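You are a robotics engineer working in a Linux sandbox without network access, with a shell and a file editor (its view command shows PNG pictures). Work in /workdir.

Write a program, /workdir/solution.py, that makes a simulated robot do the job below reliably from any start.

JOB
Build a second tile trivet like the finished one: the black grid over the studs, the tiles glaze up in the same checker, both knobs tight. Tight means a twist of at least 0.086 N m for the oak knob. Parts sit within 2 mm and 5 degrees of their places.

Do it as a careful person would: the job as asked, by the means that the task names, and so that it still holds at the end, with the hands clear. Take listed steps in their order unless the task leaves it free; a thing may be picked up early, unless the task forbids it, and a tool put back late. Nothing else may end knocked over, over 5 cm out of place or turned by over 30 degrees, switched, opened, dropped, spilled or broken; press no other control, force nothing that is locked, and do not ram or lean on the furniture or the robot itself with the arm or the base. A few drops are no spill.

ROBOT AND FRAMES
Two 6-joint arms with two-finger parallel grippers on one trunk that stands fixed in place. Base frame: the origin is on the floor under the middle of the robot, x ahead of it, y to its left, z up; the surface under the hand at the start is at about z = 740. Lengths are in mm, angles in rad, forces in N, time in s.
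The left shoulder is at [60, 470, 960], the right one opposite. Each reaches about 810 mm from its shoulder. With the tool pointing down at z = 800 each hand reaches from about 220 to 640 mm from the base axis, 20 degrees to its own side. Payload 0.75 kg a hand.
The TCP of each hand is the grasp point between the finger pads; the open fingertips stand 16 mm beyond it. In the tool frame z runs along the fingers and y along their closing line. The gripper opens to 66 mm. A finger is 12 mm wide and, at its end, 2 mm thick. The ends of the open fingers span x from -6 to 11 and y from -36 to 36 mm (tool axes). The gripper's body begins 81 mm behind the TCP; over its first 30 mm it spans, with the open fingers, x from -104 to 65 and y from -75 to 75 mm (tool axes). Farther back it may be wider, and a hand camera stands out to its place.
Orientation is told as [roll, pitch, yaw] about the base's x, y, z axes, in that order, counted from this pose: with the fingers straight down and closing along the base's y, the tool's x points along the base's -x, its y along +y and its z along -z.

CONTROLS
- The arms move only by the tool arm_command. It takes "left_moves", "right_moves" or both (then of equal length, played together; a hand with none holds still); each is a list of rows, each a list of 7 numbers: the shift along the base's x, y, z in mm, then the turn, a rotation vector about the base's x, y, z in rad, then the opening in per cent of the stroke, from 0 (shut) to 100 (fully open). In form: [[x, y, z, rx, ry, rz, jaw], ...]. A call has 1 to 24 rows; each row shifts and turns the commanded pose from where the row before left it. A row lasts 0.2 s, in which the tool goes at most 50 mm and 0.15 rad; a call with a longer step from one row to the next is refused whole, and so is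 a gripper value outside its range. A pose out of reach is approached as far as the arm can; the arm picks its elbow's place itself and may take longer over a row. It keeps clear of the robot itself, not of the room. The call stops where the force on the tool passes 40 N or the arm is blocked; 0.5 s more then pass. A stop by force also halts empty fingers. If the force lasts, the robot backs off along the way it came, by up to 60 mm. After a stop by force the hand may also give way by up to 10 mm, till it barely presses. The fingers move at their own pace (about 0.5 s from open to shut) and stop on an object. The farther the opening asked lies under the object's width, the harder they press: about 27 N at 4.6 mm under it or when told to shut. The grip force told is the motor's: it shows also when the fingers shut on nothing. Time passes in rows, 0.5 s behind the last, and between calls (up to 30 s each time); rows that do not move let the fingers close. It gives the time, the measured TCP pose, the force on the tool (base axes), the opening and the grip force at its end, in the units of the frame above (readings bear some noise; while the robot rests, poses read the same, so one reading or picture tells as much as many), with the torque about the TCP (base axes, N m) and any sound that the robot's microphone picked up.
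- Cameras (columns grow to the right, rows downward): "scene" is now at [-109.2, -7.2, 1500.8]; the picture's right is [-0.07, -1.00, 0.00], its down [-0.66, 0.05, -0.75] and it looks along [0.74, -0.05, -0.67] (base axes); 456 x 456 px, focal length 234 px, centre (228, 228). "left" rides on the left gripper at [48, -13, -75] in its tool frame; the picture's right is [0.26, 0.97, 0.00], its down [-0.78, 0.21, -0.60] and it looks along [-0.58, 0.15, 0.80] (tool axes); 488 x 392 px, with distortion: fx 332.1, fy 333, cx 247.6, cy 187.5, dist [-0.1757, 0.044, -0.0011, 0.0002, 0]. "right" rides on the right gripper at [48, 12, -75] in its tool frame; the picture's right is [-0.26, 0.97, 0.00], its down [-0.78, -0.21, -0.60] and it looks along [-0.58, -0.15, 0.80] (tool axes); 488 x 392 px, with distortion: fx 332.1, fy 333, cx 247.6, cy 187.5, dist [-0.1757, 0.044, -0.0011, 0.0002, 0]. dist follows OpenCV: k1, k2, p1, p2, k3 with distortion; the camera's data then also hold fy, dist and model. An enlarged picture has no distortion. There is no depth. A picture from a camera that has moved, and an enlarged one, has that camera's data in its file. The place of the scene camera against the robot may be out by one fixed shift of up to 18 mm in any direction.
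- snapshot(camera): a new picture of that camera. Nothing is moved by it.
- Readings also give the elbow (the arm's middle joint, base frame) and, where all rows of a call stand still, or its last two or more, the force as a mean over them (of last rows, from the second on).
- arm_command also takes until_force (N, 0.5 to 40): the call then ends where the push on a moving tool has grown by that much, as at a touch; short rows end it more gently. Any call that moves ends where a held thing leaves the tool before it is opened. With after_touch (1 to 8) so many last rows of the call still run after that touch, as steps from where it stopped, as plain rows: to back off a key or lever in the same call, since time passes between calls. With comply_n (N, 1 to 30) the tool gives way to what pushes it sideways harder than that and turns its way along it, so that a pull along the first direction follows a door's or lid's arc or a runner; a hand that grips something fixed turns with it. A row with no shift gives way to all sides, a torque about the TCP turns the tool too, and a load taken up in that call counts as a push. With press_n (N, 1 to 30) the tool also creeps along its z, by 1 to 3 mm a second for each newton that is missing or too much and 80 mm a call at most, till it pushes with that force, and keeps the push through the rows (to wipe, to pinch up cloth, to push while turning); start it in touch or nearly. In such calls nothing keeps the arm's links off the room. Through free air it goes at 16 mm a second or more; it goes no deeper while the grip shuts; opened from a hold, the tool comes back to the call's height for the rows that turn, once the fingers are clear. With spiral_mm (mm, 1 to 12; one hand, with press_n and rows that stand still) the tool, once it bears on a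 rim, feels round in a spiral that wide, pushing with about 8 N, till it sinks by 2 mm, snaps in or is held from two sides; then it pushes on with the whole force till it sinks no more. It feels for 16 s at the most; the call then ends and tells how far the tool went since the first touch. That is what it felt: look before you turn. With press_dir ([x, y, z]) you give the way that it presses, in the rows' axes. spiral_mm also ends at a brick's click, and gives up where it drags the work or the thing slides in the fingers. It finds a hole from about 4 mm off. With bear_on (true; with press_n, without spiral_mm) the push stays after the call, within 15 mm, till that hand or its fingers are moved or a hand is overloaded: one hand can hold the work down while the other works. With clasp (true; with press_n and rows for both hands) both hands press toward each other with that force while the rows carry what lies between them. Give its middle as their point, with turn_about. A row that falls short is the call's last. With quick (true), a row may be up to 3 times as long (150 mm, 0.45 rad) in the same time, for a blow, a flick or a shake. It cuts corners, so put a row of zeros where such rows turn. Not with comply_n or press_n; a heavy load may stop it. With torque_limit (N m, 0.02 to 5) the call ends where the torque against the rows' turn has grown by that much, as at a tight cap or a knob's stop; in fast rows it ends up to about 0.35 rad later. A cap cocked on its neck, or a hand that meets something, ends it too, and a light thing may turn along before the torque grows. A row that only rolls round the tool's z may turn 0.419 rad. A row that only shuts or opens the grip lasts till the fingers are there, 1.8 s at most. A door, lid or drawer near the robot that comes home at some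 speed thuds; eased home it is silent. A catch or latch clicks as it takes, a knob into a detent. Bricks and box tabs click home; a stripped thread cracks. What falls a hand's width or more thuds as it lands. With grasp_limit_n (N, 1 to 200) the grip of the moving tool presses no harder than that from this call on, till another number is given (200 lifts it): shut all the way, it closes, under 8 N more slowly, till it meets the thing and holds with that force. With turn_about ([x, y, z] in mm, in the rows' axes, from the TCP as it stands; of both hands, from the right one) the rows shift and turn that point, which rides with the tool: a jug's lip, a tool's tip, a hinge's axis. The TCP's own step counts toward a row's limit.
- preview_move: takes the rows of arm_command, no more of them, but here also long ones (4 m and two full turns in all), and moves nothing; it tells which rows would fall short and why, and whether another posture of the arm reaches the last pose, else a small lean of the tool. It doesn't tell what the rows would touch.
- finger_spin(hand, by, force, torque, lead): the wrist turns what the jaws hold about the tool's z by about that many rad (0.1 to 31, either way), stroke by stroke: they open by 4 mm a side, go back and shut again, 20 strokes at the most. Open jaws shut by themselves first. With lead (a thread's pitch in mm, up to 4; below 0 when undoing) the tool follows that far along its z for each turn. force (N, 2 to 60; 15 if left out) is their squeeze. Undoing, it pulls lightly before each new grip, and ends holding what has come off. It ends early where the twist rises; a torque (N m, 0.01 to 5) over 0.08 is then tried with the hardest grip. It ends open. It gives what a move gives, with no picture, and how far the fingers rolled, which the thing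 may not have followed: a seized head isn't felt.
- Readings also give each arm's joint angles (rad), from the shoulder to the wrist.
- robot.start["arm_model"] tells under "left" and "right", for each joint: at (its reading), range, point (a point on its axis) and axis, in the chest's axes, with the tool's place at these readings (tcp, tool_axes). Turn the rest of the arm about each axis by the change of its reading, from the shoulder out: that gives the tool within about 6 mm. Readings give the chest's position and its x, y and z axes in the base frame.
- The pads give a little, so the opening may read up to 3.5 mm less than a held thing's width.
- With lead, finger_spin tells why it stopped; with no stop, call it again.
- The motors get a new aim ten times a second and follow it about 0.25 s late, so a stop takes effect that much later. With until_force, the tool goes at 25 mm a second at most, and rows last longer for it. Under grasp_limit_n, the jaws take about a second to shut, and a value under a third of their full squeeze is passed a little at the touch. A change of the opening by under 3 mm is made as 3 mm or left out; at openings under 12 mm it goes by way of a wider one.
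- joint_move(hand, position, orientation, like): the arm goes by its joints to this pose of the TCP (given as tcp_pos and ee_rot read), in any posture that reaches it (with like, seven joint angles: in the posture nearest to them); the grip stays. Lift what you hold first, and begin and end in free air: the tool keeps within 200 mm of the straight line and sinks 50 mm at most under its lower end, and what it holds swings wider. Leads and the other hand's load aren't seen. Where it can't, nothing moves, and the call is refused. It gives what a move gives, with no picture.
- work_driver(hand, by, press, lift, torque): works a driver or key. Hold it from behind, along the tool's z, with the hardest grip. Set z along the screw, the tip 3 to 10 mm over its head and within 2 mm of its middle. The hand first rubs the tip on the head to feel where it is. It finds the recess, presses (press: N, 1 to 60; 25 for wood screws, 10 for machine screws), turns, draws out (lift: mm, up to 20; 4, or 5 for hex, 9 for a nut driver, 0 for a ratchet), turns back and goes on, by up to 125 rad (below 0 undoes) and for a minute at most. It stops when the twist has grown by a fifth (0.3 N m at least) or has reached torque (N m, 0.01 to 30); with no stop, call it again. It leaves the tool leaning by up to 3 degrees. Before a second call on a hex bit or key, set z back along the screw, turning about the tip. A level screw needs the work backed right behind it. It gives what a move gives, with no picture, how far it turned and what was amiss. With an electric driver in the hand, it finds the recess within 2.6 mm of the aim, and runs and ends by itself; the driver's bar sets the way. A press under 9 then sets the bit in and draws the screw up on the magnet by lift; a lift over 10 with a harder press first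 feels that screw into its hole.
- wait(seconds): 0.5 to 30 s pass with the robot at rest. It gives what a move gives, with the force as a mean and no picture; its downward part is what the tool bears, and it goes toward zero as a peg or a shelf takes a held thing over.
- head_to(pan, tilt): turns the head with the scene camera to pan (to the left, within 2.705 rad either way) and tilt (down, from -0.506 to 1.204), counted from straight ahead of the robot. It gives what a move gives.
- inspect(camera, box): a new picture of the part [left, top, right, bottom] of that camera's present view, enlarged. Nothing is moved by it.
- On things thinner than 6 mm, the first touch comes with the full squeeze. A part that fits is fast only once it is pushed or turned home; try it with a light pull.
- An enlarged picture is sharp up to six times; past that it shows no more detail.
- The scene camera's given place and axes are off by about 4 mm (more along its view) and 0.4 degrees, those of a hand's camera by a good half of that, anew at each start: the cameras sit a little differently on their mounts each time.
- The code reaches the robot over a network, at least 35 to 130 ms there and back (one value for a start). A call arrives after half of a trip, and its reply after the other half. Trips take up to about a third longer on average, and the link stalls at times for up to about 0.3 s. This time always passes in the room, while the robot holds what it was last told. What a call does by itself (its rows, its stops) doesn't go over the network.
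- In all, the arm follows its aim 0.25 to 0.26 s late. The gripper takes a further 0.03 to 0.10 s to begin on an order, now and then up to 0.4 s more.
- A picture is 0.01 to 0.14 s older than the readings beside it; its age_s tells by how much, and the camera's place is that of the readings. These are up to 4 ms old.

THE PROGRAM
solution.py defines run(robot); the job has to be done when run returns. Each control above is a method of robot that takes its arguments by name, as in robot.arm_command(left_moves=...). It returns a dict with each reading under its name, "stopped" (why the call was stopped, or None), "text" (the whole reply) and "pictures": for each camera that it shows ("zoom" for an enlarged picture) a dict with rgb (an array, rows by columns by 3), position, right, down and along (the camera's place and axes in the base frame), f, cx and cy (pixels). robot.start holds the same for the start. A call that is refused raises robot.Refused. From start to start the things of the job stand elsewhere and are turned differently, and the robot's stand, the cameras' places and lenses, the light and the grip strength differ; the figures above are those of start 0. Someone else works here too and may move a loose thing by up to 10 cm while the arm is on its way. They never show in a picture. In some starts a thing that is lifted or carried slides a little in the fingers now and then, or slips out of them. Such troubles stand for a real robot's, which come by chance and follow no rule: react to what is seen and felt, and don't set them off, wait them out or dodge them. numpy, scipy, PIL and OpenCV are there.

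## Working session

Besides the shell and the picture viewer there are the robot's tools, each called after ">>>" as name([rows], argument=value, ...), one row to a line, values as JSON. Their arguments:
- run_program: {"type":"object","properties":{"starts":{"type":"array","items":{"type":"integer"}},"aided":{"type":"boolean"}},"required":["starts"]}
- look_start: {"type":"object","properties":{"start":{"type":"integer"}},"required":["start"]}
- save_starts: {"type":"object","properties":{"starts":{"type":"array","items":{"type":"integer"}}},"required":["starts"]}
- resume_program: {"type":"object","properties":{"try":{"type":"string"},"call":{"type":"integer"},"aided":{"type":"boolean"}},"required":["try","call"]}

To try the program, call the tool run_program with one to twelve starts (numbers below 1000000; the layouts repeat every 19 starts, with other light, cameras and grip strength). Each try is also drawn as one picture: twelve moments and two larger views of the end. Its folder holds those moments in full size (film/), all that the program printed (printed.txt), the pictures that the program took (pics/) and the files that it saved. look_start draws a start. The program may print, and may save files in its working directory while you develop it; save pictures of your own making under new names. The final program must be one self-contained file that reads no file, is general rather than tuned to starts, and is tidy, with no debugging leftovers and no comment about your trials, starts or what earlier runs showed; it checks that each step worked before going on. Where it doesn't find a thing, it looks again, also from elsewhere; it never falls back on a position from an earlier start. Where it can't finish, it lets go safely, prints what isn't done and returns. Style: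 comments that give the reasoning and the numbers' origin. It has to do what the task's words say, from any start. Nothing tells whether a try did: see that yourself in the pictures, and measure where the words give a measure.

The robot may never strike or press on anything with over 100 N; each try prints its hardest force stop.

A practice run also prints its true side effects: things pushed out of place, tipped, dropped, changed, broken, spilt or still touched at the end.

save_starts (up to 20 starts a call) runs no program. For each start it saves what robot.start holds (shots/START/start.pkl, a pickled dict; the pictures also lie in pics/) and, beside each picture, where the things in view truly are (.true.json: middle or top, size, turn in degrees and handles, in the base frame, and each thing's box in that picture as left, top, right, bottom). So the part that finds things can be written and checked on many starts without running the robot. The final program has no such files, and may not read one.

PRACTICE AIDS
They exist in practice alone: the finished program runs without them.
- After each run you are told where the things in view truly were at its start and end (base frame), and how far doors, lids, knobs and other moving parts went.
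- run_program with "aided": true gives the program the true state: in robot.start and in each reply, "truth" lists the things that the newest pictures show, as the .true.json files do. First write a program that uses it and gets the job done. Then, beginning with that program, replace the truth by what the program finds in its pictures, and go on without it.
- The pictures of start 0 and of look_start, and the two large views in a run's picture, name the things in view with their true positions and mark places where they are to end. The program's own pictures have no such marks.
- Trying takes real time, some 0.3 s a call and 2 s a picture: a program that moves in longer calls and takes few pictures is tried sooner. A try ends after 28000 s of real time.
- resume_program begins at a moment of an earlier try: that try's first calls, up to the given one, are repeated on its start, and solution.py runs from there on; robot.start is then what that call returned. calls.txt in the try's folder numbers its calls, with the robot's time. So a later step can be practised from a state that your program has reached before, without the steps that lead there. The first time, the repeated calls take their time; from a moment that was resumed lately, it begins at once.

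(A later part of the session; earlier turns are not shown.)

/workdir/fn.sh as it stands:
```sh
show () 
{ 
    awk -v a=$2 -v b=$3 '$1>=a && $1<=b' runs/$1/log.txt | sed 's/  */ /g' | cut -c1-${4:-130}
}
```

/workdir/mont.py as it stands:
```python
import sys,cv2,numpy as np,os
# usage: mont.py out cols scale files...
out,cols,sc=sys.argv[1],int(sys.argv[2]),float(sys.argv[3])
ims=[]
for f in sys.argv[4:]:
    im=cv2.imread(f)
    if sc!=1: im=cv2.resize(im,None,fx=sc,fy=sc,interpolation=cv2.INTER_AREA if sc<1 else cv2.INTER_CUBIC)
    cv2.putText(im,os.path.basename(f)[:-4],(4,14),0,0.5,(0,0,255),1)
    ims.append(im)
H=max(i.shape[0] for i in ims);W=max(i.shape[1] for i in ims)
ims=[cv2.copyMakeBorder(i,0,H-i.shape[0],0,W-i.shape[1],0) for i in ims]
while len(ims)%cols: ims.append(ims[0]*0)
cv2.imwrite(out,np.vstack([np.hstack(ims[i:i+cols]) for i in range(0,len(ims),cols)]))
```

```bash
cd /workdir; grep -n "INJECT\|Starting over\|TROUBLE\|Trouble" runs/038_start42/log.txt | cut -c1-160 | head -40; cat dev/z_log.py | head -140
```

```text
90: 107   175   INJECT cream [355.7 123.2 804.6] yaw-173.6 tilt31.3
93: 110   179   TROUBLE injected drop
153: 163   275   INJECT cream [412.3 145.8 803.2] yaw-95.2 tilt15.2
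156: 166   278   TROUBLE injected drop
215: 221   363   INJECT cream [297.8  18.7 807.8] yaw-179.4 tilt30.6
218: 224   366   TROUBLE injected drop
464: 470   772     INJECT knob [308.5 -32.3 807.2] yaw-54.9 tilt1.3
467: 473   775     TROUBLE injected drop
645: 686  1161   TROUBLE a knob is not to be seen
674: 709  1198   TROUBLE a knob is not to be seen
706: 734  1236   TROUBLE a knob is not to be seen
738: 759  1280   TROUBLE a knob is not to be seen
768: 783  1318   TROUBLE a knob is not to be seen
795: 805  1352   TROUBLE a knob is not to be seen
824: 829  1391   TROUBLE a knob is not to be seen
852: 852  1428   TROUBLE a knob is not to be seen
880: 877  1473   TROUBLE a knob is not to be seen
907: 905  1520   TROUBLE a knob is not to be seen
924: 916  1524   TROUBLE a knob is not to be seen


# ================= development harness
import time, traceback, functools, pickle
np.set_printoptions(suppress=True, linewidth=200, precision=2)
LOG = dict(depth=0, clock=0, calls=0, n=0, view=None, im=None, truth=None)
LINES = []; DUMP = []; T0 = time.process_time()
def say(*a): LINES.append(f"{LOG['calls']:4d} {LOG['clock']:5.0f} " + '  ' * LOG['depth'] + ' '.join(str(x) for x in a))
def show(T): return f"{T[:3,3].round(1)} yaw{np.degrees(yaw_of(T)):.1f} tilt{np.degrees(tilt_of(T)):.1f}"
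def name(s): return {PLINTH_SHAPE:'plinth',GRID_SHAPE:'grid',KNOB_SHAPE:'knob',STUD_SHAPE:'stud',TILE_SHAPES['green']:'green',TILE_SHAPES['cream']:'cream'}.get(s,'grid')
class Spy:
    def __init__(s, robot):
        s.r = robot; s.Refused = robot.Refused; s.start = dict(robot.start); LOG['truth'] = s.start.get('truth')
        if 'arm_model' not in s.start or s.start['clock'] > 0.5:
            s.start = dict(robot.wait(seconds=2)); s.start['arm_model'] = MODEL; LOG['resumed'] = True
            s.start['pictures'] = {h: robot.snapshot(camera=h)['pictures'][h] for h in ('left', 'right')}
    def __getattr__(s, n):
        def f(**k):
            if LOG['calls'] > LOG.get('most', 1000) or time.process_time() - T0 > LOG.get('cpu', 500): say('CAPPED'); raise SystemExit
            r = getattr(s.r, n)(**k); LOG['calls'] += 1; LOG['clock'] = r.get('clock', LOG['clock'])
            if r.get('truth'): LOG['truth'] = r['truth']
            t = [l for l in r['text'].split('\n') if l and not l.startswith(('left_', 'right_', 'chest', 'head', 'clock', 'stops so', 'left joints', 'right joints', 'picture', 'truth'))]
            if t and n not in ('snapshot', 'inspect', 'head_to'): say('>>', n, ' | '.join(t)[:300])
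            return r
        return f
def flush():
    if LOG['im'] is not None: cv2.imwrite(f"d{LOG['n']:04d}.jpg", LOG['im'], [cv2.IMWRITE_JPEG_QUALITY, 85])
    LOG['im'] = LOG['view'] = None
def paint(view, shape, T, others, ok):
    if LOG['view'] is not view:
        flush(); LOG['view'] = view; LOG['n'] = LOG['calls']; LOG['im'] = view.colour.clip(0, 255).astype(np.uint8)[..., ::-1].copy()
    o = Outline(view, shape, T, others)
    if len(o.pixels):
        for u, f in zip(o.pixels, sample(view.free, o.pixels[:, None], cv2.INTER_NEAREST)[:, 0]):
            if f: cv2.circle(LOG['im'], (int(u[0] * 16), int(u[1] * 16)), 10, (255, 0, 255) if ok else (0, 0, 255), -1, cv2.LINE_AA, 4)
def wrap_method(cls, n, before=None, after=None):
    f = getattr(cls, n)
    def g(s, *a, **k):
        if before: say(n, before(s, *a, **k))
        LOG['depth'] += bool(before)
        try: r = f(s, *a, **k)
        finally: LOG['depth'] -= bool(before)
        if after: say(n + ':', after(s, r, *a, **k))
        return r
    setattr(cls, n, g)
_vi = View.__init__
def vi(s, p): _vi(s, p); s.raw = p
View.__init__ = vi
def keep(v):
    if not hasattr(v, 'kept'): v.kept = dict({k: x for k, x in v.raw.items() if k != 'rgb'}, png=cv2.imencode('.png', np.clip(v.raw['rgb'], 0, 255).astype(np.uint8), [cv2.IMWRITE_PNG_COMPRESSION, 1])[1])
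    return v.kept
_see = Body.see
def see(s, view, camera, others=(), needed=0.55):
    if view.lens is not None:
        T, sl = s.belief.relation(camera, s); DUMP.append(dict(pic=keep(view), kind='held' if isinstance(s.parent, Arm) else 'see', n=LOG['calls'], free=np.packbits(view.free), eye=camera.pose, shape=name(s.shape), T=T, spread=sl @ s.belief.cov @ sl.T, others=[(name(o.shape), o.pose) for o in others if o is not s]))
    T0 = inv(camera.pose) @ s.pose; ok = _see(s, view, camera, others, needed); T = inv(camera.pose) @ s.pose; d = twist_between(T0, T)
    paint(view, s.shape, T, [(o.shape, inv(camera.pose) @ o.pose) for o in others if o is not s], ok)
    say(f"see {name(s.shape)} {s.support:.2f} d{norm(d[:3]):.1f}/{np.degrees(norm(d[3:])):.1f}", show(s.pose) if not isinstance(s.parent, Arm) else 'held ' + show(inv(s.local)))
    return ok
Body.see = see
_bs = best_stance
def best_stance(view, eye, shape, stances, middles, others=(), *a, **k):
    r = _bs(view, eye, shape, stances, middles, others, *a, **k)
    if view.lens is not None: DUMP.append(dict(pic=keep(view), kind='stance', n=LOG['calls'], free=np.packbits(view.free), eye=eye, shape=name(shape), middles=middles, others=[(name(o.shape), o.pose) for o in others], out=r.pose))
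    paint(view, shape, inv(eye) @ r.pose, [(o.shape, inv(eye) @ o.pose) for o in others], r.support > .6)
    if view.lens is not None: say(f"stance {name(r.shape)} {r.support:.2f} off{(middle_of(r)-np.mean(middles,0)).round()}", show(r.pose), true_near(middle_of(r), 'knob' if shape is KNOB_SHAPE else ' tile') or '')
    return r
def miss(a, T):
    m = twist_between(T @ pose(FINGERTIP), a.pose @ pose(FINGERTIP)); return f"miss{m[:3].round(1)} {np.degrees(m[3:]).round(1)} F{a.force.round(0)}"
wrap_method(Arm, 'settle', None, lambda s, r, T, *a, **k: f"{r} " + miss(s, T))
wrap_method(Arm, 'push', None, lambda s, r, P, *a: miss(s, P[-1]))
wrap_method(Arm, 'travel', None, lambda s, r, T, h: f"{s.side} " + miss(s, raised(T, max(0, h - T[2, 3]))))
wrap_method(Arm, 'grip', None, lambda s, r, o: f"{o:.0f} -> {s.width}")
wrap_method(Job, 'take_stock', lambda s: '', lambda s, r: f"edge {s.survey.edge} on {s.grid_on} filled {len(s.filled)} loose " + ' '.join(f"{name(p.shape)[0]}{p.pose[:3,3].round().astype(int)}{p.support:.2f}" for p in s.loose))
wrap_method(Job, 'grab', lambda s, arm, body, hold: f"{arm.side} {name(body.shape)} tilt{np.degrees(np.arcsin(-(body.pose@hold)[2,0])):.0f} q{arm.joints}")
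wrap_method(Job, 'release', lambda s, *a, **k: 'at ' + show(s.held.part.pose))
for _n in ('drag', 'lay_grid', 'set_tile', 'screw_knob', 'set_aside', 'put_on', 'set_down', 'slide_in', 'thread_grid', 'swing_grid', 'thread_knob', 'tighten', 'mend_grip'):
    wrap_method(Job, _n, lambda s, *a: (f"cost {a[0].cost:.1f} to " + show(a[0].goal[-1]) if isinstance(a[0], Plan) else str(a[0])[:12]) if a else '')
_fp = Job.find_plates
def fp(s, survey):
    if LOG.pop('resumed', 0):
        P = survey.plinths()[:1]; G = [g for g in survey.grids() if g[0, 3] < 560 and abs(g[1, 3]) < 190]
        if G and (not P or norm(G[0][:2, 3] - P[0][:2, 3]) < 25):
            s.read_model(survey, survey.grids()); s.plinth.put(G[0], lying(6, .05)); s.grid.put(raised(G[0], PLINTH_TOP), lying(.4, .003, .1, .001), s.plinth)
            s.set_filled({p for p in POCKETS if survey.colour_at(s.seat(p), TILE_TOP, 6) == s.pattern[p]})
            if 'REF' in globals():
                d = pickle.load(open(REF, 'rb'))[0]; r = Survey(View(dict(d['pic'], rgb=cv2.imdecode(d['pic']['png'], 1))), s.head.camera); tk = [(s.model, 45), (d['plinth'], 10)]
                P = inv(d['eye']) @ d['plinth']
                if d['plinth'][:3, 0] @ s.plinth.pose[:3, 0] < 0: P = P @ spun(np.pi)
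                s.before = Stock(r, P, r.tiles(tk) + r.knobs(tk)); s.piece.put(s.plinth.pose, [1] * 6)
    _fp(s, survey)
Job.find_plates = fp
def truth(*names):
    say('TRUE', ' | '.join(f"{t['name'][-6:]} {t['centre']} y{t['yaw']} t{t['tilt']}" + str({k: v for k, v in t.items() if k not in ('name', 'centre', 'yaw', 'tilt', 'size', 'box', 'foot_top_z')} or '') for t in LOG['truth'] or [] if any(n in t['name'] for n in names)))
wrap_method(Arm, 'roll', None, lambda s, r, a, *_, **k: f"{a:.2f} {bool(r)} lag {s.sense*(s.aim[5]-s.joints[5]):.3f} M{s.moment[2]} w{s.width} at{s.position.round(1)}")
wrap_method(Arm, 'twist', None, lambda s, r: f'{r:.3f} last {-s.moment @ s.reading[:3, 2]:.3f} tilt {180-np.degrees(tilt_of(s.pose)):.1f}')
wrap_method(Job, 'slide_in', None, lambda s, r, seat: f"{r} {(inv(s.grid.pose @ seat) @ s.piece.pose)[:3, 3]}")
wrap_method(Job, 'thread_knob', None, lambda s, r, seat, sh: f"{r} {(inv(s.plinth.pose @ seat) @ s.piece.pose)[:3, 3]}")
wrap_method(Job, 'thread_grid', None, lambda s, r, seat: f"{r} {show(inv(s.plinth.pose @ seat) @ s.grid.pose)}")
def true_near(p, word):
    c = [t for t in LOG['truth'] or [] if word in t['name'] and 'board' not in t['name']]
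    t = min(c, key=lambda t: norm(np.array(t['centre']) - p), default=None)
    return t and f"TRUE z{t['centre'][2]:.0f} t{t['tilt']}"
_tp = try_pose
def try_pose(view, eye, shape, T, sigmas, others=()):
    LOG['tp'] = r = _tp(view, eye, shape, T, sigmas, others)
    if shape is KNOB_SHAPE and sigmas[0] == 1.5:
        paint(view, shape, inv(eye) @ r.pose, [], True); say(f'knob check {r.support:.2f}', (inv(T) @ r.pose)[:3, 3], true_near(T[:3, 3], 'knob') or '')
    return r
_ct = Job.check_tile
def ct(s, view, camera, pocket):
    out = _ct(s, view, camera, pocket); seat = s.seat(pocket); r = LOG['tp']; l = inv(seat) @ r.pose
    paint(view, r.shape, inv(camera.pose) @ r.pose, [(o.shape, inv(camera.pose) @ o.pose) for o in s.around(seat)], out[0])
    say('check', 'head' if view.lens is None else 'hand', pocket, out[0], f"{r.support:.2f} xy{norm(l[:2,3]):.1f} z{l[2,3]:.1f} t{np.degrees(tilt_of(l)):.1f} y{np.degrees(yaw_of(l)):.1f}", true_near(seat[:3, 3], ' tile') or '')
    return out
Job.check_tile = ct
_pt = plan_turn
def plan_turn(*a):
    t = time.process_time(); p = _pt(*a)
    if p: say(f'turn cost {p.cost:.1f} {p.arm.side} lean {np.degrees(np.arcsin(-(p.part.pose@p.hold)[2,0])):.0f}>{np.degrees(np.arcsin(-(p.goal@p.hold)[2,0])):.0f}', show(p.part.pose), '->', show(p.goal), f'{time.process_time()-t:.0f}s')
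    return p
wrap_method(Job, 'gather', lambda s, sh, n: n, lambda s, r, *a: ' '.join(f"{name(p.shape)[0]}{middle_of(p).round().astype(int)}t{np.degrees(tilt_of(p.pose)):.0f}" for p in r))
_Trouble = Trouble.__init__
Trouble.__init__ = lambda s, m: (say('TROUBLE', m), _Trouble(s, m))[1]
_work = Job.work
def work(s):
    try: return _work(s)
    except Trouble: raise
    except Exception: say('EXC', traceback.format_exc()[-600:]); raise
Job.work = work
_run = run
def run(robot):
    t = time.process_time()
    try: _run(Spy(robot))
    except SystemExit: pass
    except Exception: say('EXC', traceback.format_exc()[-500:])
    pickle.dump(DUMP, open('dump.pkl', 'wb')); flush(); say('cpu', round(time.process_time() - t)); open('log.txt', 'w').write('\n'.join(LINES) + '\n')
    print('\n'.join(l[:110] for l in LINES if 'EXC' in l or 'cpu' in l or 'CAPPED' in l)[-700:])
```

```bash
cd /workdir; . ./fn.sh; show 038_start42 470 740 150 | grep -v "check head\|settle\|>>\|roll\|twist\|grip:" | head -120
```

```text
 470 772 travel: right miss[-2.7 -1.7 -1.6] [-0.3 0.1 0.9] F[ -6. -10. 1.]
 470 772 INJECT knob [308.5 -32.3 807.2] yaw-54.9 tilt1.3
 473 775 TROUBLE injected drop
 474 776 release at [308.8 -31.5 828.8] yaw-55.6 tilt1.3
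 476 778 take_stock 
 485 780 see grid 1.00 d0.0/0.0 [343.2 -3.7 760.3] yaw-89.4 tilt0.1
 486 780 see grid 1.00 d0.0/0.0 [343.2 -3.7 760.3] yaw-89.4 tilt0.1
 486 780 take_stock: edge 246.0 on True filled 9 loose k[ 308 -522 737]0.96
 486 780 screw_knob 
 486 780 gather 2
 488 793 travel: right miss[-2.5 -0.1 -1.1] [-0.1 0.1 0. ] F[ -4. -10. 1.]
 489 793 see grid 0.93 d0.3/0.1 [343.2 -3.7 760.3] yaw-89.4 tilt0.1
 489 793 stance knob 0.53 off[-5. 10. 25.] [266.4 -19.8 782.6] yaw5.4 tilt62.8 TRUE z784 t54
 490 796 travel: right miss[ 0.6 -0.9 1.1] [-0.2 0.1 0.1] F[ -7. -13. 0.]
 491 796 see grid 1.00 d0.2/0.1 [343.2 -3.7 760.3] yaw-89.4 tilt0.1
 491 796 stance knob 0.61 off[ 17. -33. 18.] [381. -58.9 773.7] yaw-178.6 tilt53.7 TRUE z784 t54
 495 807 travel: left miss[-0.2 -1.6 -0.7] [-0.1 -0.1 -0.1] F[-5. 10. 0.]
 496 807 see grid 0.95 d1.1/0.1 [343.2 -3.7 760.2] yaw-89.4 tilt0.1
 496 807 stance knob 0.65 off[ -9. -14. 27.] [265.9 11.7 785.6] yaw2.6 tilt65.8 TRUE z784 t54
 497 810 travel: left miss[ 2.4 1.8 -2.4] [-0. -0.1 0.1] F[-8. 11. 0.]
 498 810 see grid 0.96 d0.7/0.1 [343.2 -3.7 760.3] yaw-89.4 tilt0.1
 498 810 stance knob 0.53 off[-17. -24. 19.] [330.8 17.2 777.5] yaw-83.1 tilt68.2 TRUE z784 t54
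 502 821 travel: right miss[-0.4 -0.7 -2.9] [-0. 0.2 0.1] F[-10. -14. -1.]
 503 821 see grid 1.00 d0.4/0.0 [343.2 -3.7 760.3] yaw-89.4 tilt0.1
 503 821 stance knob 0.52 off[-7. 13. 23.] [378.8 -17.3 781. ] yaw6.6 tilt64.4 TRUE z784 t54
 503 821 gather: k[ 308 -522 753]t0
 503 821 put_on [Sighting(sh
 505 836 travel: right miss[ 1.3 -0.2 4.3] [-0.1 -0.6 0.1] F[ 9. -2. -3.]
 506 836 stance knob 0.97 off[0. 0. 2.] [ 308.2 -522.3 739. ] yaw0.0 tilt0.1 TRUE z756 t0
 508 843 see knob 0.74 d1.0/1.0 [ 308. -521.6 739.3] yaw-0.9 tilt0.1
 508 843 grab right knob tilt-10 q[-0.18 0.24 2.32 -0.04 0.71 -0.13]
 514 859 travel: right miss[-1.8 -1.3 -7.7] [-0.4 0.4 0.3] F[ -6. -10. 1.]
 515 859 see knob 1.00 d2.0/0.2 held [ 5.3 -0. 26.3] yaw-180.0 tilt170.3
 515 859 see grid 1.00 d1.8/0.4 [343.3 -3.7 760.3] yaw-89.4 tilt0.1
 515 859 set_down [[ 0.51 0
 517 862 push: miss[0.4 0.6 3.2] [ 0.2 -0.1 0.1] F[-1. -2. 10.]
 517 862 release at [287.6 -3.7 775.1] yaw-59.3 tilt0.3
 523 877 travel: left miss[-1.1 -0.7 -3. ] [ 0.1 0. -0. ] F[-5. 11. 0.]
 524 877 stance knob 0.85 off[1. 0. 4.] [288. -3.7 773.8] yaw0.0 tilt0.1 TRUE z789 t0
 526 879 see knob 0.92 d0.4/1.8 [287.5 -3.4 773.6] yaw1.7 tilt0.1
 526 879 grab left knob tilt0 q[1.09 0.75 1.2 0.06 1.18 1.19]
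 531 890 travel: left miss[ 0.2 0.9 -1. ] [0.2 0.2 0.1] F[ 8. -10. -4.]
 532 890 see knob 0.93 d0.3/0.1 held [-0.3 -0. 27.9] yaw-180.0 tilt179.9
 532 890 see grid 1.00 d0.2/0.1 [343.3 -3.7 760.3] yaw-89.4 tilt0.1
 532 890 see stud 1.00 d0.9/0.1 [341.7 104.2 765.9] yaw-89.3 tilt0.1
 532 890 thread_knob [[ 0.87 
 534 892 see knob 1.00 d0.2/0.1 held [-0.3 0.1 27.7] yaw180.0 tilt179.8
 534 892 see grid 1.00 d0.3/0.0 [343.3 -3.7 760.3] yaw-89.4 tilt0.1
 541 900 push: miss[-0.8 0.8 5.6] [ 0.2 0.3 -0.1] F[-5. 6. 12.]
 542 900 see knob 0.92 d0.3/0.1 held [-0.4 0. 28. ] yaw180.0 tilt179.8
 542 900 see grid 1.00 d0.7/0.1 [343. -3.2 760.3] yaw-89.3 tilt0.1
 542 900 thread_knob: True [ 0.6 -0.03 5.62]
 542 900 tighten -107.0
 661 1129 release at [341.6 104.6 765.4] yaw-171.2 tilt0.3
 664 1132 see grid 0.85 d0.3/0.4 [343.4 -3.2 760.3] yaw-89.7 tilt0.1
 664 1132 knob check 0.81 [0.78 0.54 0.23] TRUE z781 t0
 664 1132 take_stock 
 674 1136 see grid 1.00 d0.1/0.1 [343.4 -3.1 760.3] yaw-89.7 tilt0.1
 675 1136 see grid 1.00 d0.0/0.0 [343.4 -3.1 760.3] yaw-89.7 tilt0.1
 675 1136 take_stock: edge 246.0 on True filled 9 loose c[605 643 741]0.69
 675 1136 screw_knob 
 675 1136 gather 1
 677 1148 travel: left miss[-2.1 0.8 0.4] [ 0.1 -0.1 -0.1] F[-5. 7. 1.]
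 678 1148 see grid 0.96 d0.9/0.1 [343.5 -3.1 760.2] yaw-89.7 tilt0.1
 678 1148 stance knob -1.10 off[-9. -2. 14.] [336.6 86.4 762.8] yaw-0.0 tilt0.0 TRUE z781 t0
 679 1151 travel: left miss[ 1. 0.4 -1.3] [ 0. 0. -0.] F[-8. 8. -1.]
 680 1151 see grid 1.00 d0.2/0.0 [343.5 -3.1 760.2] yaw-89.7 tilt0.1
 680 1151 stance knob 0.54 off[-13. -21. 23.] [385.5 75.8 783.1] yaw-75.6 tilt71.3 TRUE z781 t0
 681 1154 travel: left miss[-0.9 0.2 -1.2] [-0.1 0.1 -0.1] F[-6. 12. 0.]
 682 1154 see grid 0.97 d0.3/0.1 [343.5 -3.1 760.2] yaw-89.7 tilt0.1
 682 1154 stance knob 0.51 off[-17. -23. 19.] [330.8 18.5 778.7] yaw-81.7 tilt70.9 TRUE z783 t49
 683 1157 travel: left miss[-1.4 -0. -2. ] [0.5 0.3 0. ] F[ 7. -12. -2.]
 684 1157 see grid 0.95 d0.4/0.1 [343.5 -3. 760.2] yaw-89.7 tilt0.1
 684 1157 stance knob 0.53 off[-15. -10. 31.] [261.3 16.6 793.2] yaw-17.5 tilt78.9 TRUE z781 t0
 685 1161 travel: left miss[2. 0.9 1.3] [-0.2 -0. 0.1] F[-9. 13. -1.]
 686 1161 see grid 0.97 d0.9/0.1 [343.5 -3. 760.2] yaw-89.7 tilt0.1
 686 1161 stance knob 0.44 off[-17. -20. 27.] [382.6 23.1 787.1] yaw-64.7 tilt73.4 TRUE z783 t49
 686 1161 gather: 
 686 1161 TROUBLE a knob is not to be seen
 686 1161 take_stock 
 696 1165 see grid 1.00 d0.0/0.0 [343.5 -3. 760.2] yaw-89.7 tilt0.1
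 697 1165 see grid 1.00 d0.0/0.0 [343.5 -3. 760.2] yaw-89.7 tilt0.1
 697 1165 take_stock: edge 246.0 on True filled 9 loose 
 697 1165 screw_knob 
 697 1165 gather 1
 699 1178 travel: right miss[-2.2 -0.2 -1.1] [-0.2 0.1 0.2] F[ -8. -12. 0.]
 700 1178 see grid 0.99 d0.6/0.1 [343.5 -3. 760.2] yaw-89.7 tilt0.1
 700 1178 stance knob 0.62 off[ 8. -34. 16.] [363.6 -64.2 765. ] yaw0.1 tilt0.0 TRUE z783 t49
 701 1182 travel: right miss[ 3. -2.4 -1.6] [ 0.1 0. -0.2] F[ -9. -13. -1.]
 702 1182 see grid 1.00 d0.5/0.1 [343.5 -3. 760.2] yaw-89.7 tilt0.1
 702 1182 stance knob 0.55 off[-1. 11. 24.] [379.1 -17.4 781.4] yaw1.1 tilt61.7 TRUE z783 t49
 703 1185 travel: right miss[-0.6 0.8 -4.2] [-0.2 0. 0.1] F[ 8. 13. -2.]
 704 1185 see grid 1.00 d0.9/0.2 [343.5 -3. 760.3] yaw-89.7 tilt0.1
 704 1185 stance knob 0.26 off[-18. -10. 8.] [ 299.5 -106.3 757.1] yaw0.1 tilt0.0 TRUE z783 t49
 708 1198 travel: left miss[-2.7 1.2 -0.5] [ 0.1 -0. -0. ] F[-6. 8. 1.]
 709 1198 see grid 1.00 d0.8/0.1 [343.6 -3. 760.2] yaw-89.7 tilt0.1
 709 1198 stance knob -1.10 off[-9. -2. 14.] [336.6 86.4 762.8] yaw0.0 tilt0.0 TRUE z781 t0
 709 1198 gather: 
 709 1198 TROUBLE a knob is not to be seen
 709 1198 take_stock 
 719 1201 see grid 1.00 d0.0/0.0 [343.6 -3. 760.2] yaw-89.7 tilt0.1
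 720 1201 see grid 1.00 d0.0/0.0 [343.6 -3. 760.2] yaw-89.7 tilt0.1
 720 1201 take_stock: edge 246.0 on True filled 9 loose 
 720 1201 screw_knob 
 720 1201 gather 1
 722 1214 travel: right miss[-3. -0.7 -1. ] [-0.1 0.1 0.2] F[-4. -9. 2.]
 723 1214 see grid 0.95 d0.4/0.1 [343.5 -3. 760.2] yaw-89.7 tilt0.1
 723 1214 stance knob 0.50 off[-9. 10. 27.] [266. -19.7 785.2] yaw-0.7 tilt65.1 TRUE z783 t49
 727 1226 travel: left miss[-1.8 -1.5 -1. ] [-0.1 -0. -0.1] F[-7. 10. 0.]
 728 1226 see grid 1.00 d0.6/0.1 [343.5 -3. 760.2] yaw-89.7 tilt0.1
 728 1226 stance knob 0.53 off[ -5. -21. 25.] [394.4 75.3 783.5] yaw-87.0 tilt66.5 TRUE z781 t0
 729 1230 travel: left miss[-0.1 -1.1 -1.2] [0. 0.1 0.1] F[-7. 13. -0.]
 730 1230 see grid 0.97 d0.1/0.0 [343.5 -3. 760.2] yaw-89.7 tilt0.1
 730 1230 stance knob 0.55 off[ -8. -22. 24.] [340.2 19.4 783.3] yaw-89.1 tilt70.8 TRUE z783 t49
 731 1233 travel: left miss[ 0.8 2.5 -4.7] [0.8 0.2 0. ] F[ 6. -14. -2.]
 732 1233 see grid 1.00 d0.5/0.1 [343.6 -3. 760.2] yaw-89.7 tilt0.1
 732 1233 stance knob 0.45 off[ 2. -15. 33.] [289.8 26.2 792.9] yaw-88.9 tilt70.3 TRUE z783 t49
 733 1236 travel: left miss[2.8 2.7 1.7] [-0.1 -0.3 0. ] F[-8. 11. 1.]
 734 1236 see grid 0.95 d0.4/0.0 [343.6 -3. 760.2] yaw-89.7 tilt0.1
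 734 1236 stance knob 0.58 off[ -4. -15. 27.] [398. 27.6 783.7] yaw-86.9 tilt61.1 TRUE z783 t49
```

```bash
cd /workdir; ls runs/038_start42 | head -5; ls runs/038_start42/d04[89]* runs/038_start42/d070*; python mont.py /tmp/m.png 2 1.0 runs/038_start42/d0491.jpg runs/038_start42/d0700.jpg runs/038_start42/d0503.jpg runs/038_start42/d0486.jpg
```

```text
calls.txt
d0012.jpg
d0015.jpg
d0017.jpg
d0019.jpg
runs/038_start42/d0485.jpg
runs/038_start42/d0486.jpg
runs/038_start42/d0489.jpg
runs/038_start42/d0491.jpg
runs/038_start42/d0496.jpg
runs/038_start42/d0498.jpg
runs/038_start42/d0700.jpg
runs/038_start42/d0702.jpg
runs/038_start42/d0704.jpg
runs/038_start42/d0709.jpg
```

View /tmp/m.png

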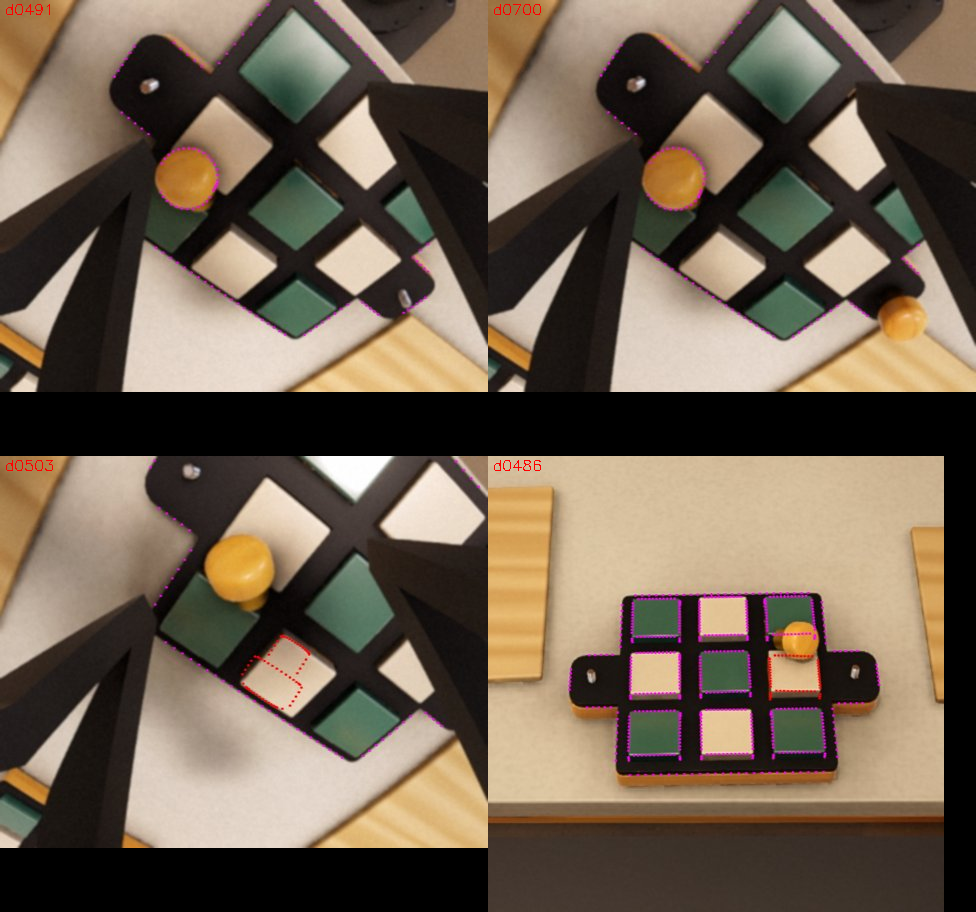

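```bash
cd /workdir; . ./fn.sh; for r in 43 45; do grep -n "blocked" runs/038_start$r/log.txt | cut -c1-260; done; grep -n "TROUBLE" runs/038_start44/log.txt | cut -c1-100
```

```text
611: 588  1102       >> arm_command the right forearm leant on something, up to 42 N | stopped in row 5 (right hand): the arm was blocked (forearm on something outside); the commanded pose is now the measured one
612: 588  1102       TROUBLE the right arm stopped: stopped in row 5 (right hand): the arm was blocked (forearm on something outside); the commanded pose is now the measured one
651: 626  1178       >> arm_command the right forearm leant on something, up to 14 N | stopped in row 4 (right hand): the arm was blocked; the commanded pose is now the measured one
652: 626  1178       TROUBLE the right arm stopped: stopped in row 4 (right hand): the arm was blocked; the commanded pose is now the measured one
564: 580  1002       >> arm_command the right wrist leant on something, up to 15 N | stopped in row 5 (right hand): the arm was blocked; the commanded pose is now the measured one
565: 580  1002       TROUBLE the right arm stopped: stopped in row 5 (right hand): the arm was blocked; the commanded pose is now the measured one
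73:  99   168   TROUBLE injected drop
122: 160   303   TROUBLE injected drop
151: 193   391   TROUBLE injected drop
181: 229   454   TROUBLE the left arm stopped: stopped in row 1 (left hand): the held thing left the
221: 272   549   TROUBLE a tile does not lie flat in its pocket
360: 413   812   TROUBLE the left arm stopped: stopped in row 21 (left hand): the held thing left th
386: 437   856   TROUBLE a part is not where it was
410: 458   903   TROUBLE a part is not where it was
434: 479   944   TROUBLE a part is not where it was
458: 500   987   TROUBLE a part is not where it was
618: 659  1268     TROUBLE injected drop
```

```bash
cd /workdir; . ./fn.sh; show 038_start43 560 670 170 | grep -v "check head\|roll\|twist" | head -80; echo; show 038_start45 560 600 170 | grep -v "check head\|roll\|twist" | head -40
```

```text
 560 1050 grip: 0 -> 0.0
 560 1050 TROUBLE injected drop
 561 1051 release at [ 448.4 -145.2 841.9] yaw107.4 tilt29.5
 562 1053 grip: 38 -> 38.0
 563 1055 take_stock 
 572 1057 see grid 1.00 d0.1/0.0 [349.5 15.7 760.8] yaw-87.6 tilt0.2
 573 1057 see grid 1.00 d0.1/0.0 [349.5 15.7 760.8] yaw-87.6 tilt0.2
 573 1057 take_stock: edge 254.0 on True filled 9 loose k[ 299 -363 738]0.96 k[ 435 -142 759]0.95
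 573 1057 screw_knob 
 573 1057 gather 2
 574 1068 travel: right miss[-0.7 -0.4 0.1] [0. 0.2 0.3] F[-7. -7. 2.]
 575 1068 see grid -1.00 d0.0/0.0 [349.5 15.7 760.8] yaw-87.6 tilt0.2
 575 1068 stance knob 0.93 off[ 3. -0. -5.] [ 431.2 -141.2 762.3] yaw76.3 tilt97.7 TRUE z764 t98
 575 1068 gather: k[ 299 -363 754]t0 k[ 435 -157 760]t98
 575 1068 set_aside Sighting(sha
 575 1068 turn cost 5.9 right lean -33>59 [ 431.2 -141.2 762.3] yaw104.3 tilt97.7 -> [ 438. -501.6 740.9] yaw90.0 tilt5.7 2s
 577 1079 travel: right miss[-0.5 -1.1 -2.5] [-0.2 0.1 0.1] F[12. 5. -3.]
 579 1080 see knob 0.74 d2.8/10.4 [ 429.2 -141.9 763. ] yaw-73.5 tilt87.5
 579 1080 grab right knob tilt-23 q[0.44 0.65 1.66 0.78 0.9 1.28]
 581 1084 settle: True miss[1. 0.8 0.8] [ 0.1 -0.3 0.1] F[-5. -3. 3.]
 582 1084 grip: 0 -> 28.2
 586 1100 >> arm_command the right forearm leant on something, up to 16 N
 586 1100 travel: right miss[ 2.5 22.8 2.6] [-0.6 -0.6 3.8] F[-1. 8. 6.]
 587 1100 see knob 0.93 d1.9/10.4 held [-11.3 0.4 28.1] yaw-176.1 tilt104.7
 587 1100 set_down [[ 0. 
 588 1102 >> arm_command the right forearm leant on something, up to 42 N | stopped in row 5 (right hand): the arm was blocked (forearm on something outside); the command
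 588 1102 TROUBLE the right arm stopped: stopped in row 5 (right hand): the arm was blocked (forearm on something outside); the commanded pose is now the measured one
 592 1118 travel: right miss[10.4 1. 1.6] [ 0.5 -1.4 -1.2] F[-6. -4. 2.]
 592 1118 set_down [[ 0.01 
 594 1120 settle: True miss[ 1.2 0.4 -0.8] [ 0.1 -0.2 -0.4] F[1. 1. 3.]
 595 1122 push: miss[-0.5 0.2 0.8] [ 0.1 0.1 -0.1] F[2. 0. 3.]
 595 1122 release at [ 428.8 -141.7 761.9] yaw-74.1 tilt87.7
 596 1123 grip: 44 -> 43.2
 597 1124 take_stock 
 607 1128 see grid 1.00 d0.1/0.0 [349.5 15.7 760.8] yaw-87.5 tilt0.2
 608 1128 see grid 1.00 d0.1/0.0 [349.5 15.7 760.8] yaw-87.5 tilt0.2
 608 1128 take_stock: edge 254.0 on True filled 9 loose k[ 435 -144 759]0.96 k[ 299 -363 737]0.96
 608 1128 screw_knob 
 608 1128 gather 2
 609 1139 travel: right miss[-0.4 0.4 -1.6] [-0.1 0.2 -0. ] F[-8. -8. 2.]
 610 1139 see grid -1.00 d0.0/0.0 [349.5 15.7 760.8] yaw-87.5 tilt0.2
 610 1139 stance knob 0.82 off[ 6. -0. -9.] [ 437. -143.1 753.6] yaw-81.3 tilt81.4 TRUE z764 t98
 611 1142 travel: right miss[ 0.5 0.9 -2.7] [-0. -0. 0.1] F[10. 9. -3.]
 612 1142 see grid -1.00 d0.0/0.0 [349.5 15.7 760.8] yaw-87.5 tilt0.2
 612 1142 stance knob 0.83 off[ 9. 3. -10.] [ 437.7 -143.1 752.4] yaw-89.8 tilt80.7 TRUE z764 t98
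 612 1142 gather: k[ 299 -363 754]t0 k[ 439 -159 755]t81
 612 1142 set_aside Sighting(sha
 612 1142 turn cost 2.0 right lean -26>49 [ 437.7 -143.1 752.4] yaw-84.4 tilt80.7 -> [ 438. -501.6 740.9] yaw90.0 tilt5.7 2s
 614 1154 travel: right miss[-1.5 -1.2 -0.5] [-0.3 0.2 0.4] F[12. 6. -4.]
 616 1155 see knob 0.66 d9.2/16.3 [ 431.2 -145.1 755.7] yaw-119.2 tilt76.5
 616 1155 grab right knob tilt-21 q[0.49 0.61 1.69 0.64 0.79 1.55]
 619 1160 settle: True miss[ 0. -0.2 0.3] [-0.1 -0.2 0.4] F[-9. -5. 3.]
 620 1161 grip: 0 -> 28.0
 624 1176 travel: right miss[ 0.7 2.8 -0.5] [-0.2 -0.1 0.5] F[ 8. -2. -7.]
 625 1176 see knob 0.86 d7.7/18.2 held [-8.6 -0.2 29.2] yaw169.7 tilt107.1
 625 1176 set_down [[ 0. 
 626 1178 >> arm_command the right forearm leant on something, up to 14 N | stopped in row 4 (right hand): the arm was blocked; the commanded pose is now the measured one
 626 1178 TROUBLE the right arm stopped: stopped in row 4 (right hand): the arm was blocked; the commanded pose is now the measured one
 630 1194 travel: right miss[0.7 0.8 2.4] [ 0.4 -0.1 -0.4] F[-9. -6. 1.]
 630 1194 set_down [[ -0.16 
 632 1196 settle: True miss[-0.3 -0.4 0.2] [-0.1 0.1 -0.1] F[-8. -6. 3.]
 633 1198 push: miss[1.1 1.8 3.6] [ 0.2 -0.2 0.1] F[-5. -4. 9.]
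 633 1198 release at [ 432.2 -143.4 757.4] yaw-119.0 tilt76.7
 634 1200 grip: 44 -> 44.0
 635 1202 take_stock 
 645 1205 see grid 1.00 d0.0/0.0 [349.7 15.9 760.8] yaw-87.5 tilt0.2
 646 1205 see grid 1.00 d0.1/0.0 [349.7 15.9 760.8] yaw-87.5 tilt0.2
 646 1205 take_stock: edge 254.0 on True filled 9 loose k[ 300 -363 737]0.96 k[ 432 -140 756]0.86
 646 1205 screw_knob 
 646 1205 gather 2
 647 1216 travel: right miss[-1.7 -1.3 -0.1] [-0. -0. 0.1] F[-8. -6. 2.]
 648 1216 see grid 1.00 d2.7/0.2 [349.9 15.9 760.7] yaw-87.5 tilt0.2
 648 1216 stance knob 0.94 off[ 7. 4. -6.] [ 433. -138.8 753.9] yaw-72.4 tilt71.1 TRUE z763 t72
 648 1216 gather: k[ 299 -363 753]t0 k[ 437 -154 759]t71
 648 1216 set_aside Sighting(sha
 648 1216 turn cost 1.5 right lean 36>-29 [ 433. -138.8 753.9] yaw106.1 tilt71.1 -> [ 438. -498.4 740.9] yaw90.0 tilt5.7 3s
 650 1228 travel: right miss[-0. -1.6 -3.5] [-0.4 0.1 0.2] F[4. 1. 3.]
 652 1230 see knob 0.90 d3.8/3.1 [ 432.6 -141. 756. ] yaw112.0 tilt69.2
 652 1230 grab right knob tilt34 q[ 0.44 0.67 1.62 0.83 0.95 -1.91]
 654 1232 settle: True miss[ 0.1 0.8 -1.2] [0.2 0.3 0. ] F[10. 4. -4.]

 561 941 see grid 1.00 d0.0/0.0 [362.4 57.1 760.3] yaw-86.4 tilt0.3
 561 941 take_stock: edge 256.0 on True filled 9 loose k[ 342 -370 741]0.91
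 561 941 screw_knob 
 561 941 gather 2
 563 957 travel: left miss[-2.9 0.2 -3.2] [-0.1 -0. -0.2] F[-7. 11. 0.]
 564 957 see grid 1.00 d0.9/0.1 [362.4 57.1 760.3] yaw-86.4 tilt0.3
 564 957 stance knob 0.84 off[ 11. -26. 19.] [327.7 69.5 774.1] yaw-63.4 tilt51.6 TRUE z784 t81
 564 957 gather: k[ 342 -370 757]t0 k[333 58 784]t52
 564 957 set_aside Sighting(sha
 564 957 turn cost 0.9 right lean -32>14 [327.7 69.5 774.1] yaw-65.2 tilt51.6 -> [ 434. -533.6 740.9] yaw90.0 tilt5.7 4s
 569 978 travel: right miss[-1.5 -1.5 -2.3] [-0.4 0.1 0.3] F[ -9. -11. 2.]
 571 979 see knob 0.74 d7.2/22.9 [323.5 72.4 775.8] yaw-80.1 tilt73.5
 571 979 grab right knob tilt-53 q[0.92 0.81 1.22 0.58 0.96 1.78]
 573 983 settle: True miss[1. 0.9 1.9] [ 0.2 -0.1 -0.1] F[-11. -10. 6.]
 574 984 grip: 0 -> 28.1
 578 1000 travel: right miss[-1. 0.9 2.4] [ 0.3 -0.3 -0. ] F[11. -3. -5.]
 579 1000 see knob 0.94 d5.8/9.5 held [-1.1 -0.7 31.8] yaw177.8 tilt151.0
 579 1000 set_down [[ 0. 
 580 1002 >> arm_command the right wrist leant on something, up to 15 N | stopped in row 5 (right hand): the arm was blocked; the commanded pose is now the measured one
 580 1002 TROUBLE the right arm stopped: stopped in row 5 (right hand): the arm was blocked; the commanded pose is now the measured one
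 582 1008 >> arm_command the right wrist leant on something, up to 5 N
 584 1017 travel: right miss[-1. -2.1 1.4] [-0.3 0. 0.6] F[-10. -10. 3.]
 584 1017 set_down [[ 0.05 0
 586 1019 settle: True miss[-0.4 0.6 1.3] [ 0.2 -0. -0.2] F[-3. -5. 5.]
 587 1021 push: miss[1.2 1.9 4.8] [ 0.7 0. -0.2] F[-10. -12. 11.]
 587 1021 release at [324.7 74.3 778.8] yaw-80.0 tilt74.1
 588 1022 grip: 44 -> 44.1
 589 1024 take_stock 
 599 1027 see grid 1.00 d0.5/0.0 [362.5 57.5 760.3] yaw-86.4 tilt0.3
```

```bash
cd /workdir; ls runs/038_start43/ | grep -v "^d0" ; ls runs/038_start43/pics | head -3; ls runs/038_start45/film | head -20
```

```text
calls.txt
dump.pkl
film
film.png
log.txt
pics
printed.txt
solution.py
000_left.json
000_left.png
000_right.json
00_0s.png
01_51s.png
02_106s.png
03_175s.png
04_294s.png
05_408s.png
06_565s.png
07_780s.png
08_1076s.png
09_1258s.png
10_1481s.png
11_1702s.png
```

```bash
cd /workdir; python mont.py /tmp/m.png 2 1.0 runs/038_start43/film/08*.png runs/038_start45/film/08*.png runs/038_start43/pics/000_scene.png runs/038_start45/pics/000_scene.png
```

```text
(no output)
```

View /tmp/m.png

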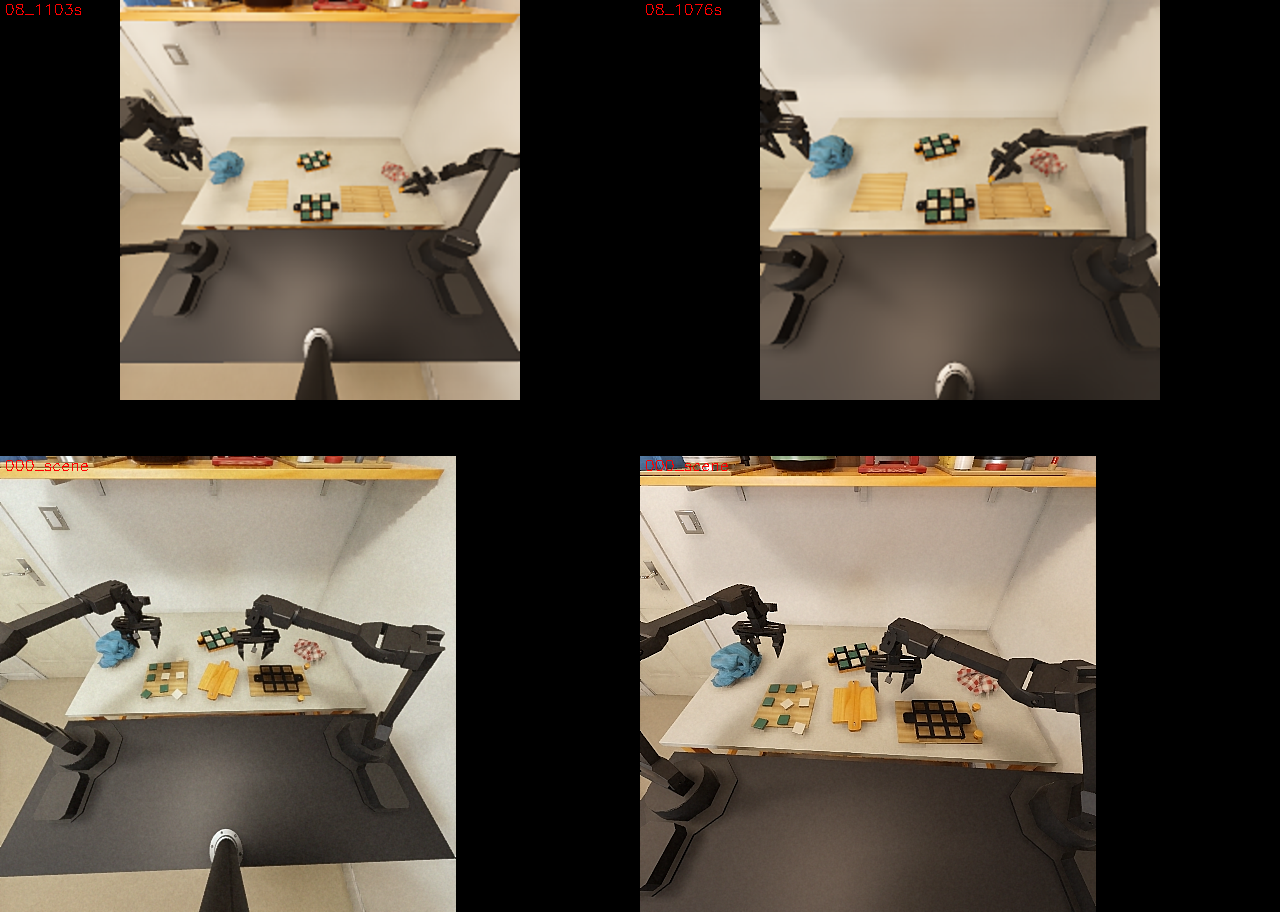

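```bash
cd /workdir; . ./fn.sh; show 038_start44 413 530 150 | grep -v "check head\|roll\|twist\|see grid\|travel" | head -60; python mont.py /tmp/m.png 3 0.8 runs/038_start44/d04[23]*.jpg runs/038_start44/d045[5-9].jpg
```

```text
 413 812 >> arm_command stopped in row 21 (left hand): the held thing left the tool; the commanded pose is now the measured one
 413 812 TROUBLE the left arm stopped: stopped in row 21 (left hand): the held thing left the tool; the commanded pose is now the measured one
 414 813 release at [446.3 161. 802.1] yaw30.2 tilt13.4
 415 814 grip: 48 -> 48.0
 416 816 take_stock 
 428 818 take_stock: edge 248.0 on True filled 5 loose c[377 235 745]0.99 g[481 187 746]0.94 g[492 240 743]0.90 c[570 243 747]0.85 k[ 397 -465 737]0.9
 428 818 gather 4
 431 831 stance green 0.94 off[ 9. 3. -16.] [480.6 187.8 742.1] yaw-85.7 tilt20.9 TRUE z753 t18
 433 835 stance green 0.91 off[8. 5. 4.] [470.3 186.4 762.7] yaw-0.2 tilt29.3 TRUE z753 t18
 433 835 gather: c[377 235 752]t0 g[492 240 750]t0 g[480 185 749]t21 g[474 185 769]t29
 433 835 set_aside Sighting(sha
 433 835 turn cost 0.6 left lean -1>-24 [470.3 186.4 762.7] yaw179.8 tilt29.3 -> [296.7 198. 742. ] yaw0.0 tilt5.7 3s
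 437 856 see green 0.31 d0.0/0.0 [470.3 186.4 762.7] yaw179.8 tilt29.3
 437 856 TROUBLE a part is not where it was
 437 856 take_stock 
 449 860 take_stock: edge 248.0 on True filled 5 loose c[377 235 745]0.97 g[482 187 746]0.95 g[492 240 743]0.92 c[570 243 747]0.86 k[ 397 -465 737]0.9
 449 860 gather 4
 452 873 stance green 0.90 off[ 10. 4. -17.] [480.8 187.2 741.1] yaw-89.4 tilt14.7 TRUE z753 t18
 454 884 stance green 0.88 off[7. 5. 5.] [469.3 186.2 764.6] yaw1.4 tilt30.3 TRUE z753 t18
 454 884 gather: c[377 235 752]t0 g[492 240 750]t0 g[481 185 748]t15 g[473 185 770]t30
 454 884 set_aside Sighting(sha
 454 884 turn cost 0.6 left lean -1>-24 [469.3 186.2 764.6] yaw-178.6 tilt30.3 -> [296.7 198. 742. ] yaw0.0 tilt5.7 2s
 458 903 see green 0.47 d0.0/0.0 [469.3 186.2 764.6] yaw-178.6 tilt30.3
 458 903 TROUBLE a part is not where it was
 458 903 take_stock 
 470 907 take_stock: edge 248.0 on True filled 5 loose c[377 235 745]0.97 g[482 187 745]0.95 g[491 240 744]0.92 c[570 243 747]0.85 k[ 397 -465 737]0.9
 470 907 gather 4
 473 920 stance green 0.95 off[ 10. 4. -17.] [480.8 187.2 741.4] yaw1.1 tilt13.8 TRUE z753 t18
 475 924 stance green 0.89 off[8. 6. 2.] [471.2 186.7 760.9] yaw1.7 tilt28.8 TRUE z753 t18
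 475 924 gather: c[377 235 752]t0 g[491 240 751]t0 g[481 186 748]t14 g[474 186 767]t29
 475 924 set_aside Sighting(sha
 475 924 turn cost 0.6 left lean 3>-19 [471.2 186.7 760.9] yaw-178.3 tilt28.8 -> [296.7 198. 742. ] yaw0.0 tilt5.7 2s
 479 944 see green 0.43 d0.0/0.0 [471.2 186.7 760.9] yaw-178.3 tilt28.8
 479 944 TROUBLE a part is not where it was
 479 944 take_stock 
 491 948 take_stock: edge 248.0 on True filled 5 loose c[377 235 745]0.97 g[481 187 746]0.94 g[491 240 744]0.87 c[571 243 747]0.85 k[ 397 -465 737]0.9
 491 948 gather 4
 494 961 stance green 0.94 off[ 9. 3. -17.] [480.9 187.6 741.8] yaw-85.5 tilt21.0 TRUE z753 t18
 496 966 stance green 0.85 off[8. 5. 3.] [470.5 186.4 762.4] yaw1.1 tilt29.3 TRUE z753 t18
 496 966 gather: c[377 235 751]t0 g[491 240 751]t0 g[481 185 748]t21 g[474 185 768]t29
 496 966 set_aside Sighting(sha
 496 966 turn cost 0.6 left lean -2>-24 [470.5 186.4 762.4] yaw-178.9 tilt29.3 -> [296.7 198. 742. ] yaw0.0 tilt5.7 3s
 500 987 see green 0.44 d0.0/0.0 [470.5 186.4 762.4] yaw-178.9 tilt29.3
 500 987 TROUBLE a part is not where it was
 500 987 take_stock 
 512 991 take_stock: edge 248.0 on True filled 5 loose c[378 235 745]0.99 g[481 187 746]0.94 c[571 243 747]0.88 g[491 240 744]0.87 k[ 397 -465 737]0.9
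 512 991 gather 4
 515 1004 stance green 0.97 off[ 9. 3. -17.] [480.7 187.5 742. ] yaw-85.5 tilt21.0 TRUE z753 t18
 517 1009 stance green 0.77 off[2. 5. 8.] [475.2 184.1 773.1] yaw44.7 tilt89.7 TRUE z753 t18
 519 1020 stance cream 0.88 off[ 7. 5. -12.] [566.9 245. 746.7] yaw-20.7 tilt12.6 TRUE z753 t14
 519 1020 gather: c[378 235 751]t0 g[491 240 751]t0 g[480 185 748]t21 c[568 245 753]t13
 519 1020 set_tile (1, -1)
 522 1038 stance green 0.86 off[-0. 1. 5.] [479.9 186.4 746.5] yaw3.0 tilt0.0 TRUE z753 t18
 524 1041 see green 0.77 d2.5/0.3 [478.9 185. 745.7] yaw92.7 tilt0.1
 524 1041 grab left green tilt-10 q[0.53 0.69 1.45 0.17 0.91 1.99]
 525 1042 settle: True miss[-1.4 -0.5 1.4] [-0.1 -0.3 -0. ] F[ 2. -1. 4.]
 526 1043 grip: 0 -> 38.9
 526 1043 mend_grip 
 527 1043 see green 1.00 d0.9/13.9 held [ 9.9 0.1 22.4] yaw-179.7 tilt156.3
 530 1049 see green 1.00 d0.9/1.1 held [10.3 0.1 21.4] yaw-179.4 tilt155.3
```

View /tmp/m.png

```text
read_image /tmp/m.png failed: ret.returncode=1, ret.stderr=b'convert: the picture is 4377x1460 pixels; each side may be at most 4096\n'
```

```bash
cd /workdir; python mont.py /tmp/m.png 2 1.0 runs/038_start44/d0431.jpg runs/038_start44/d0433.jpg runs/038_start44/d0437.jpg runs/038_start44/d0522.jpg
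```

```text
(no output)
```

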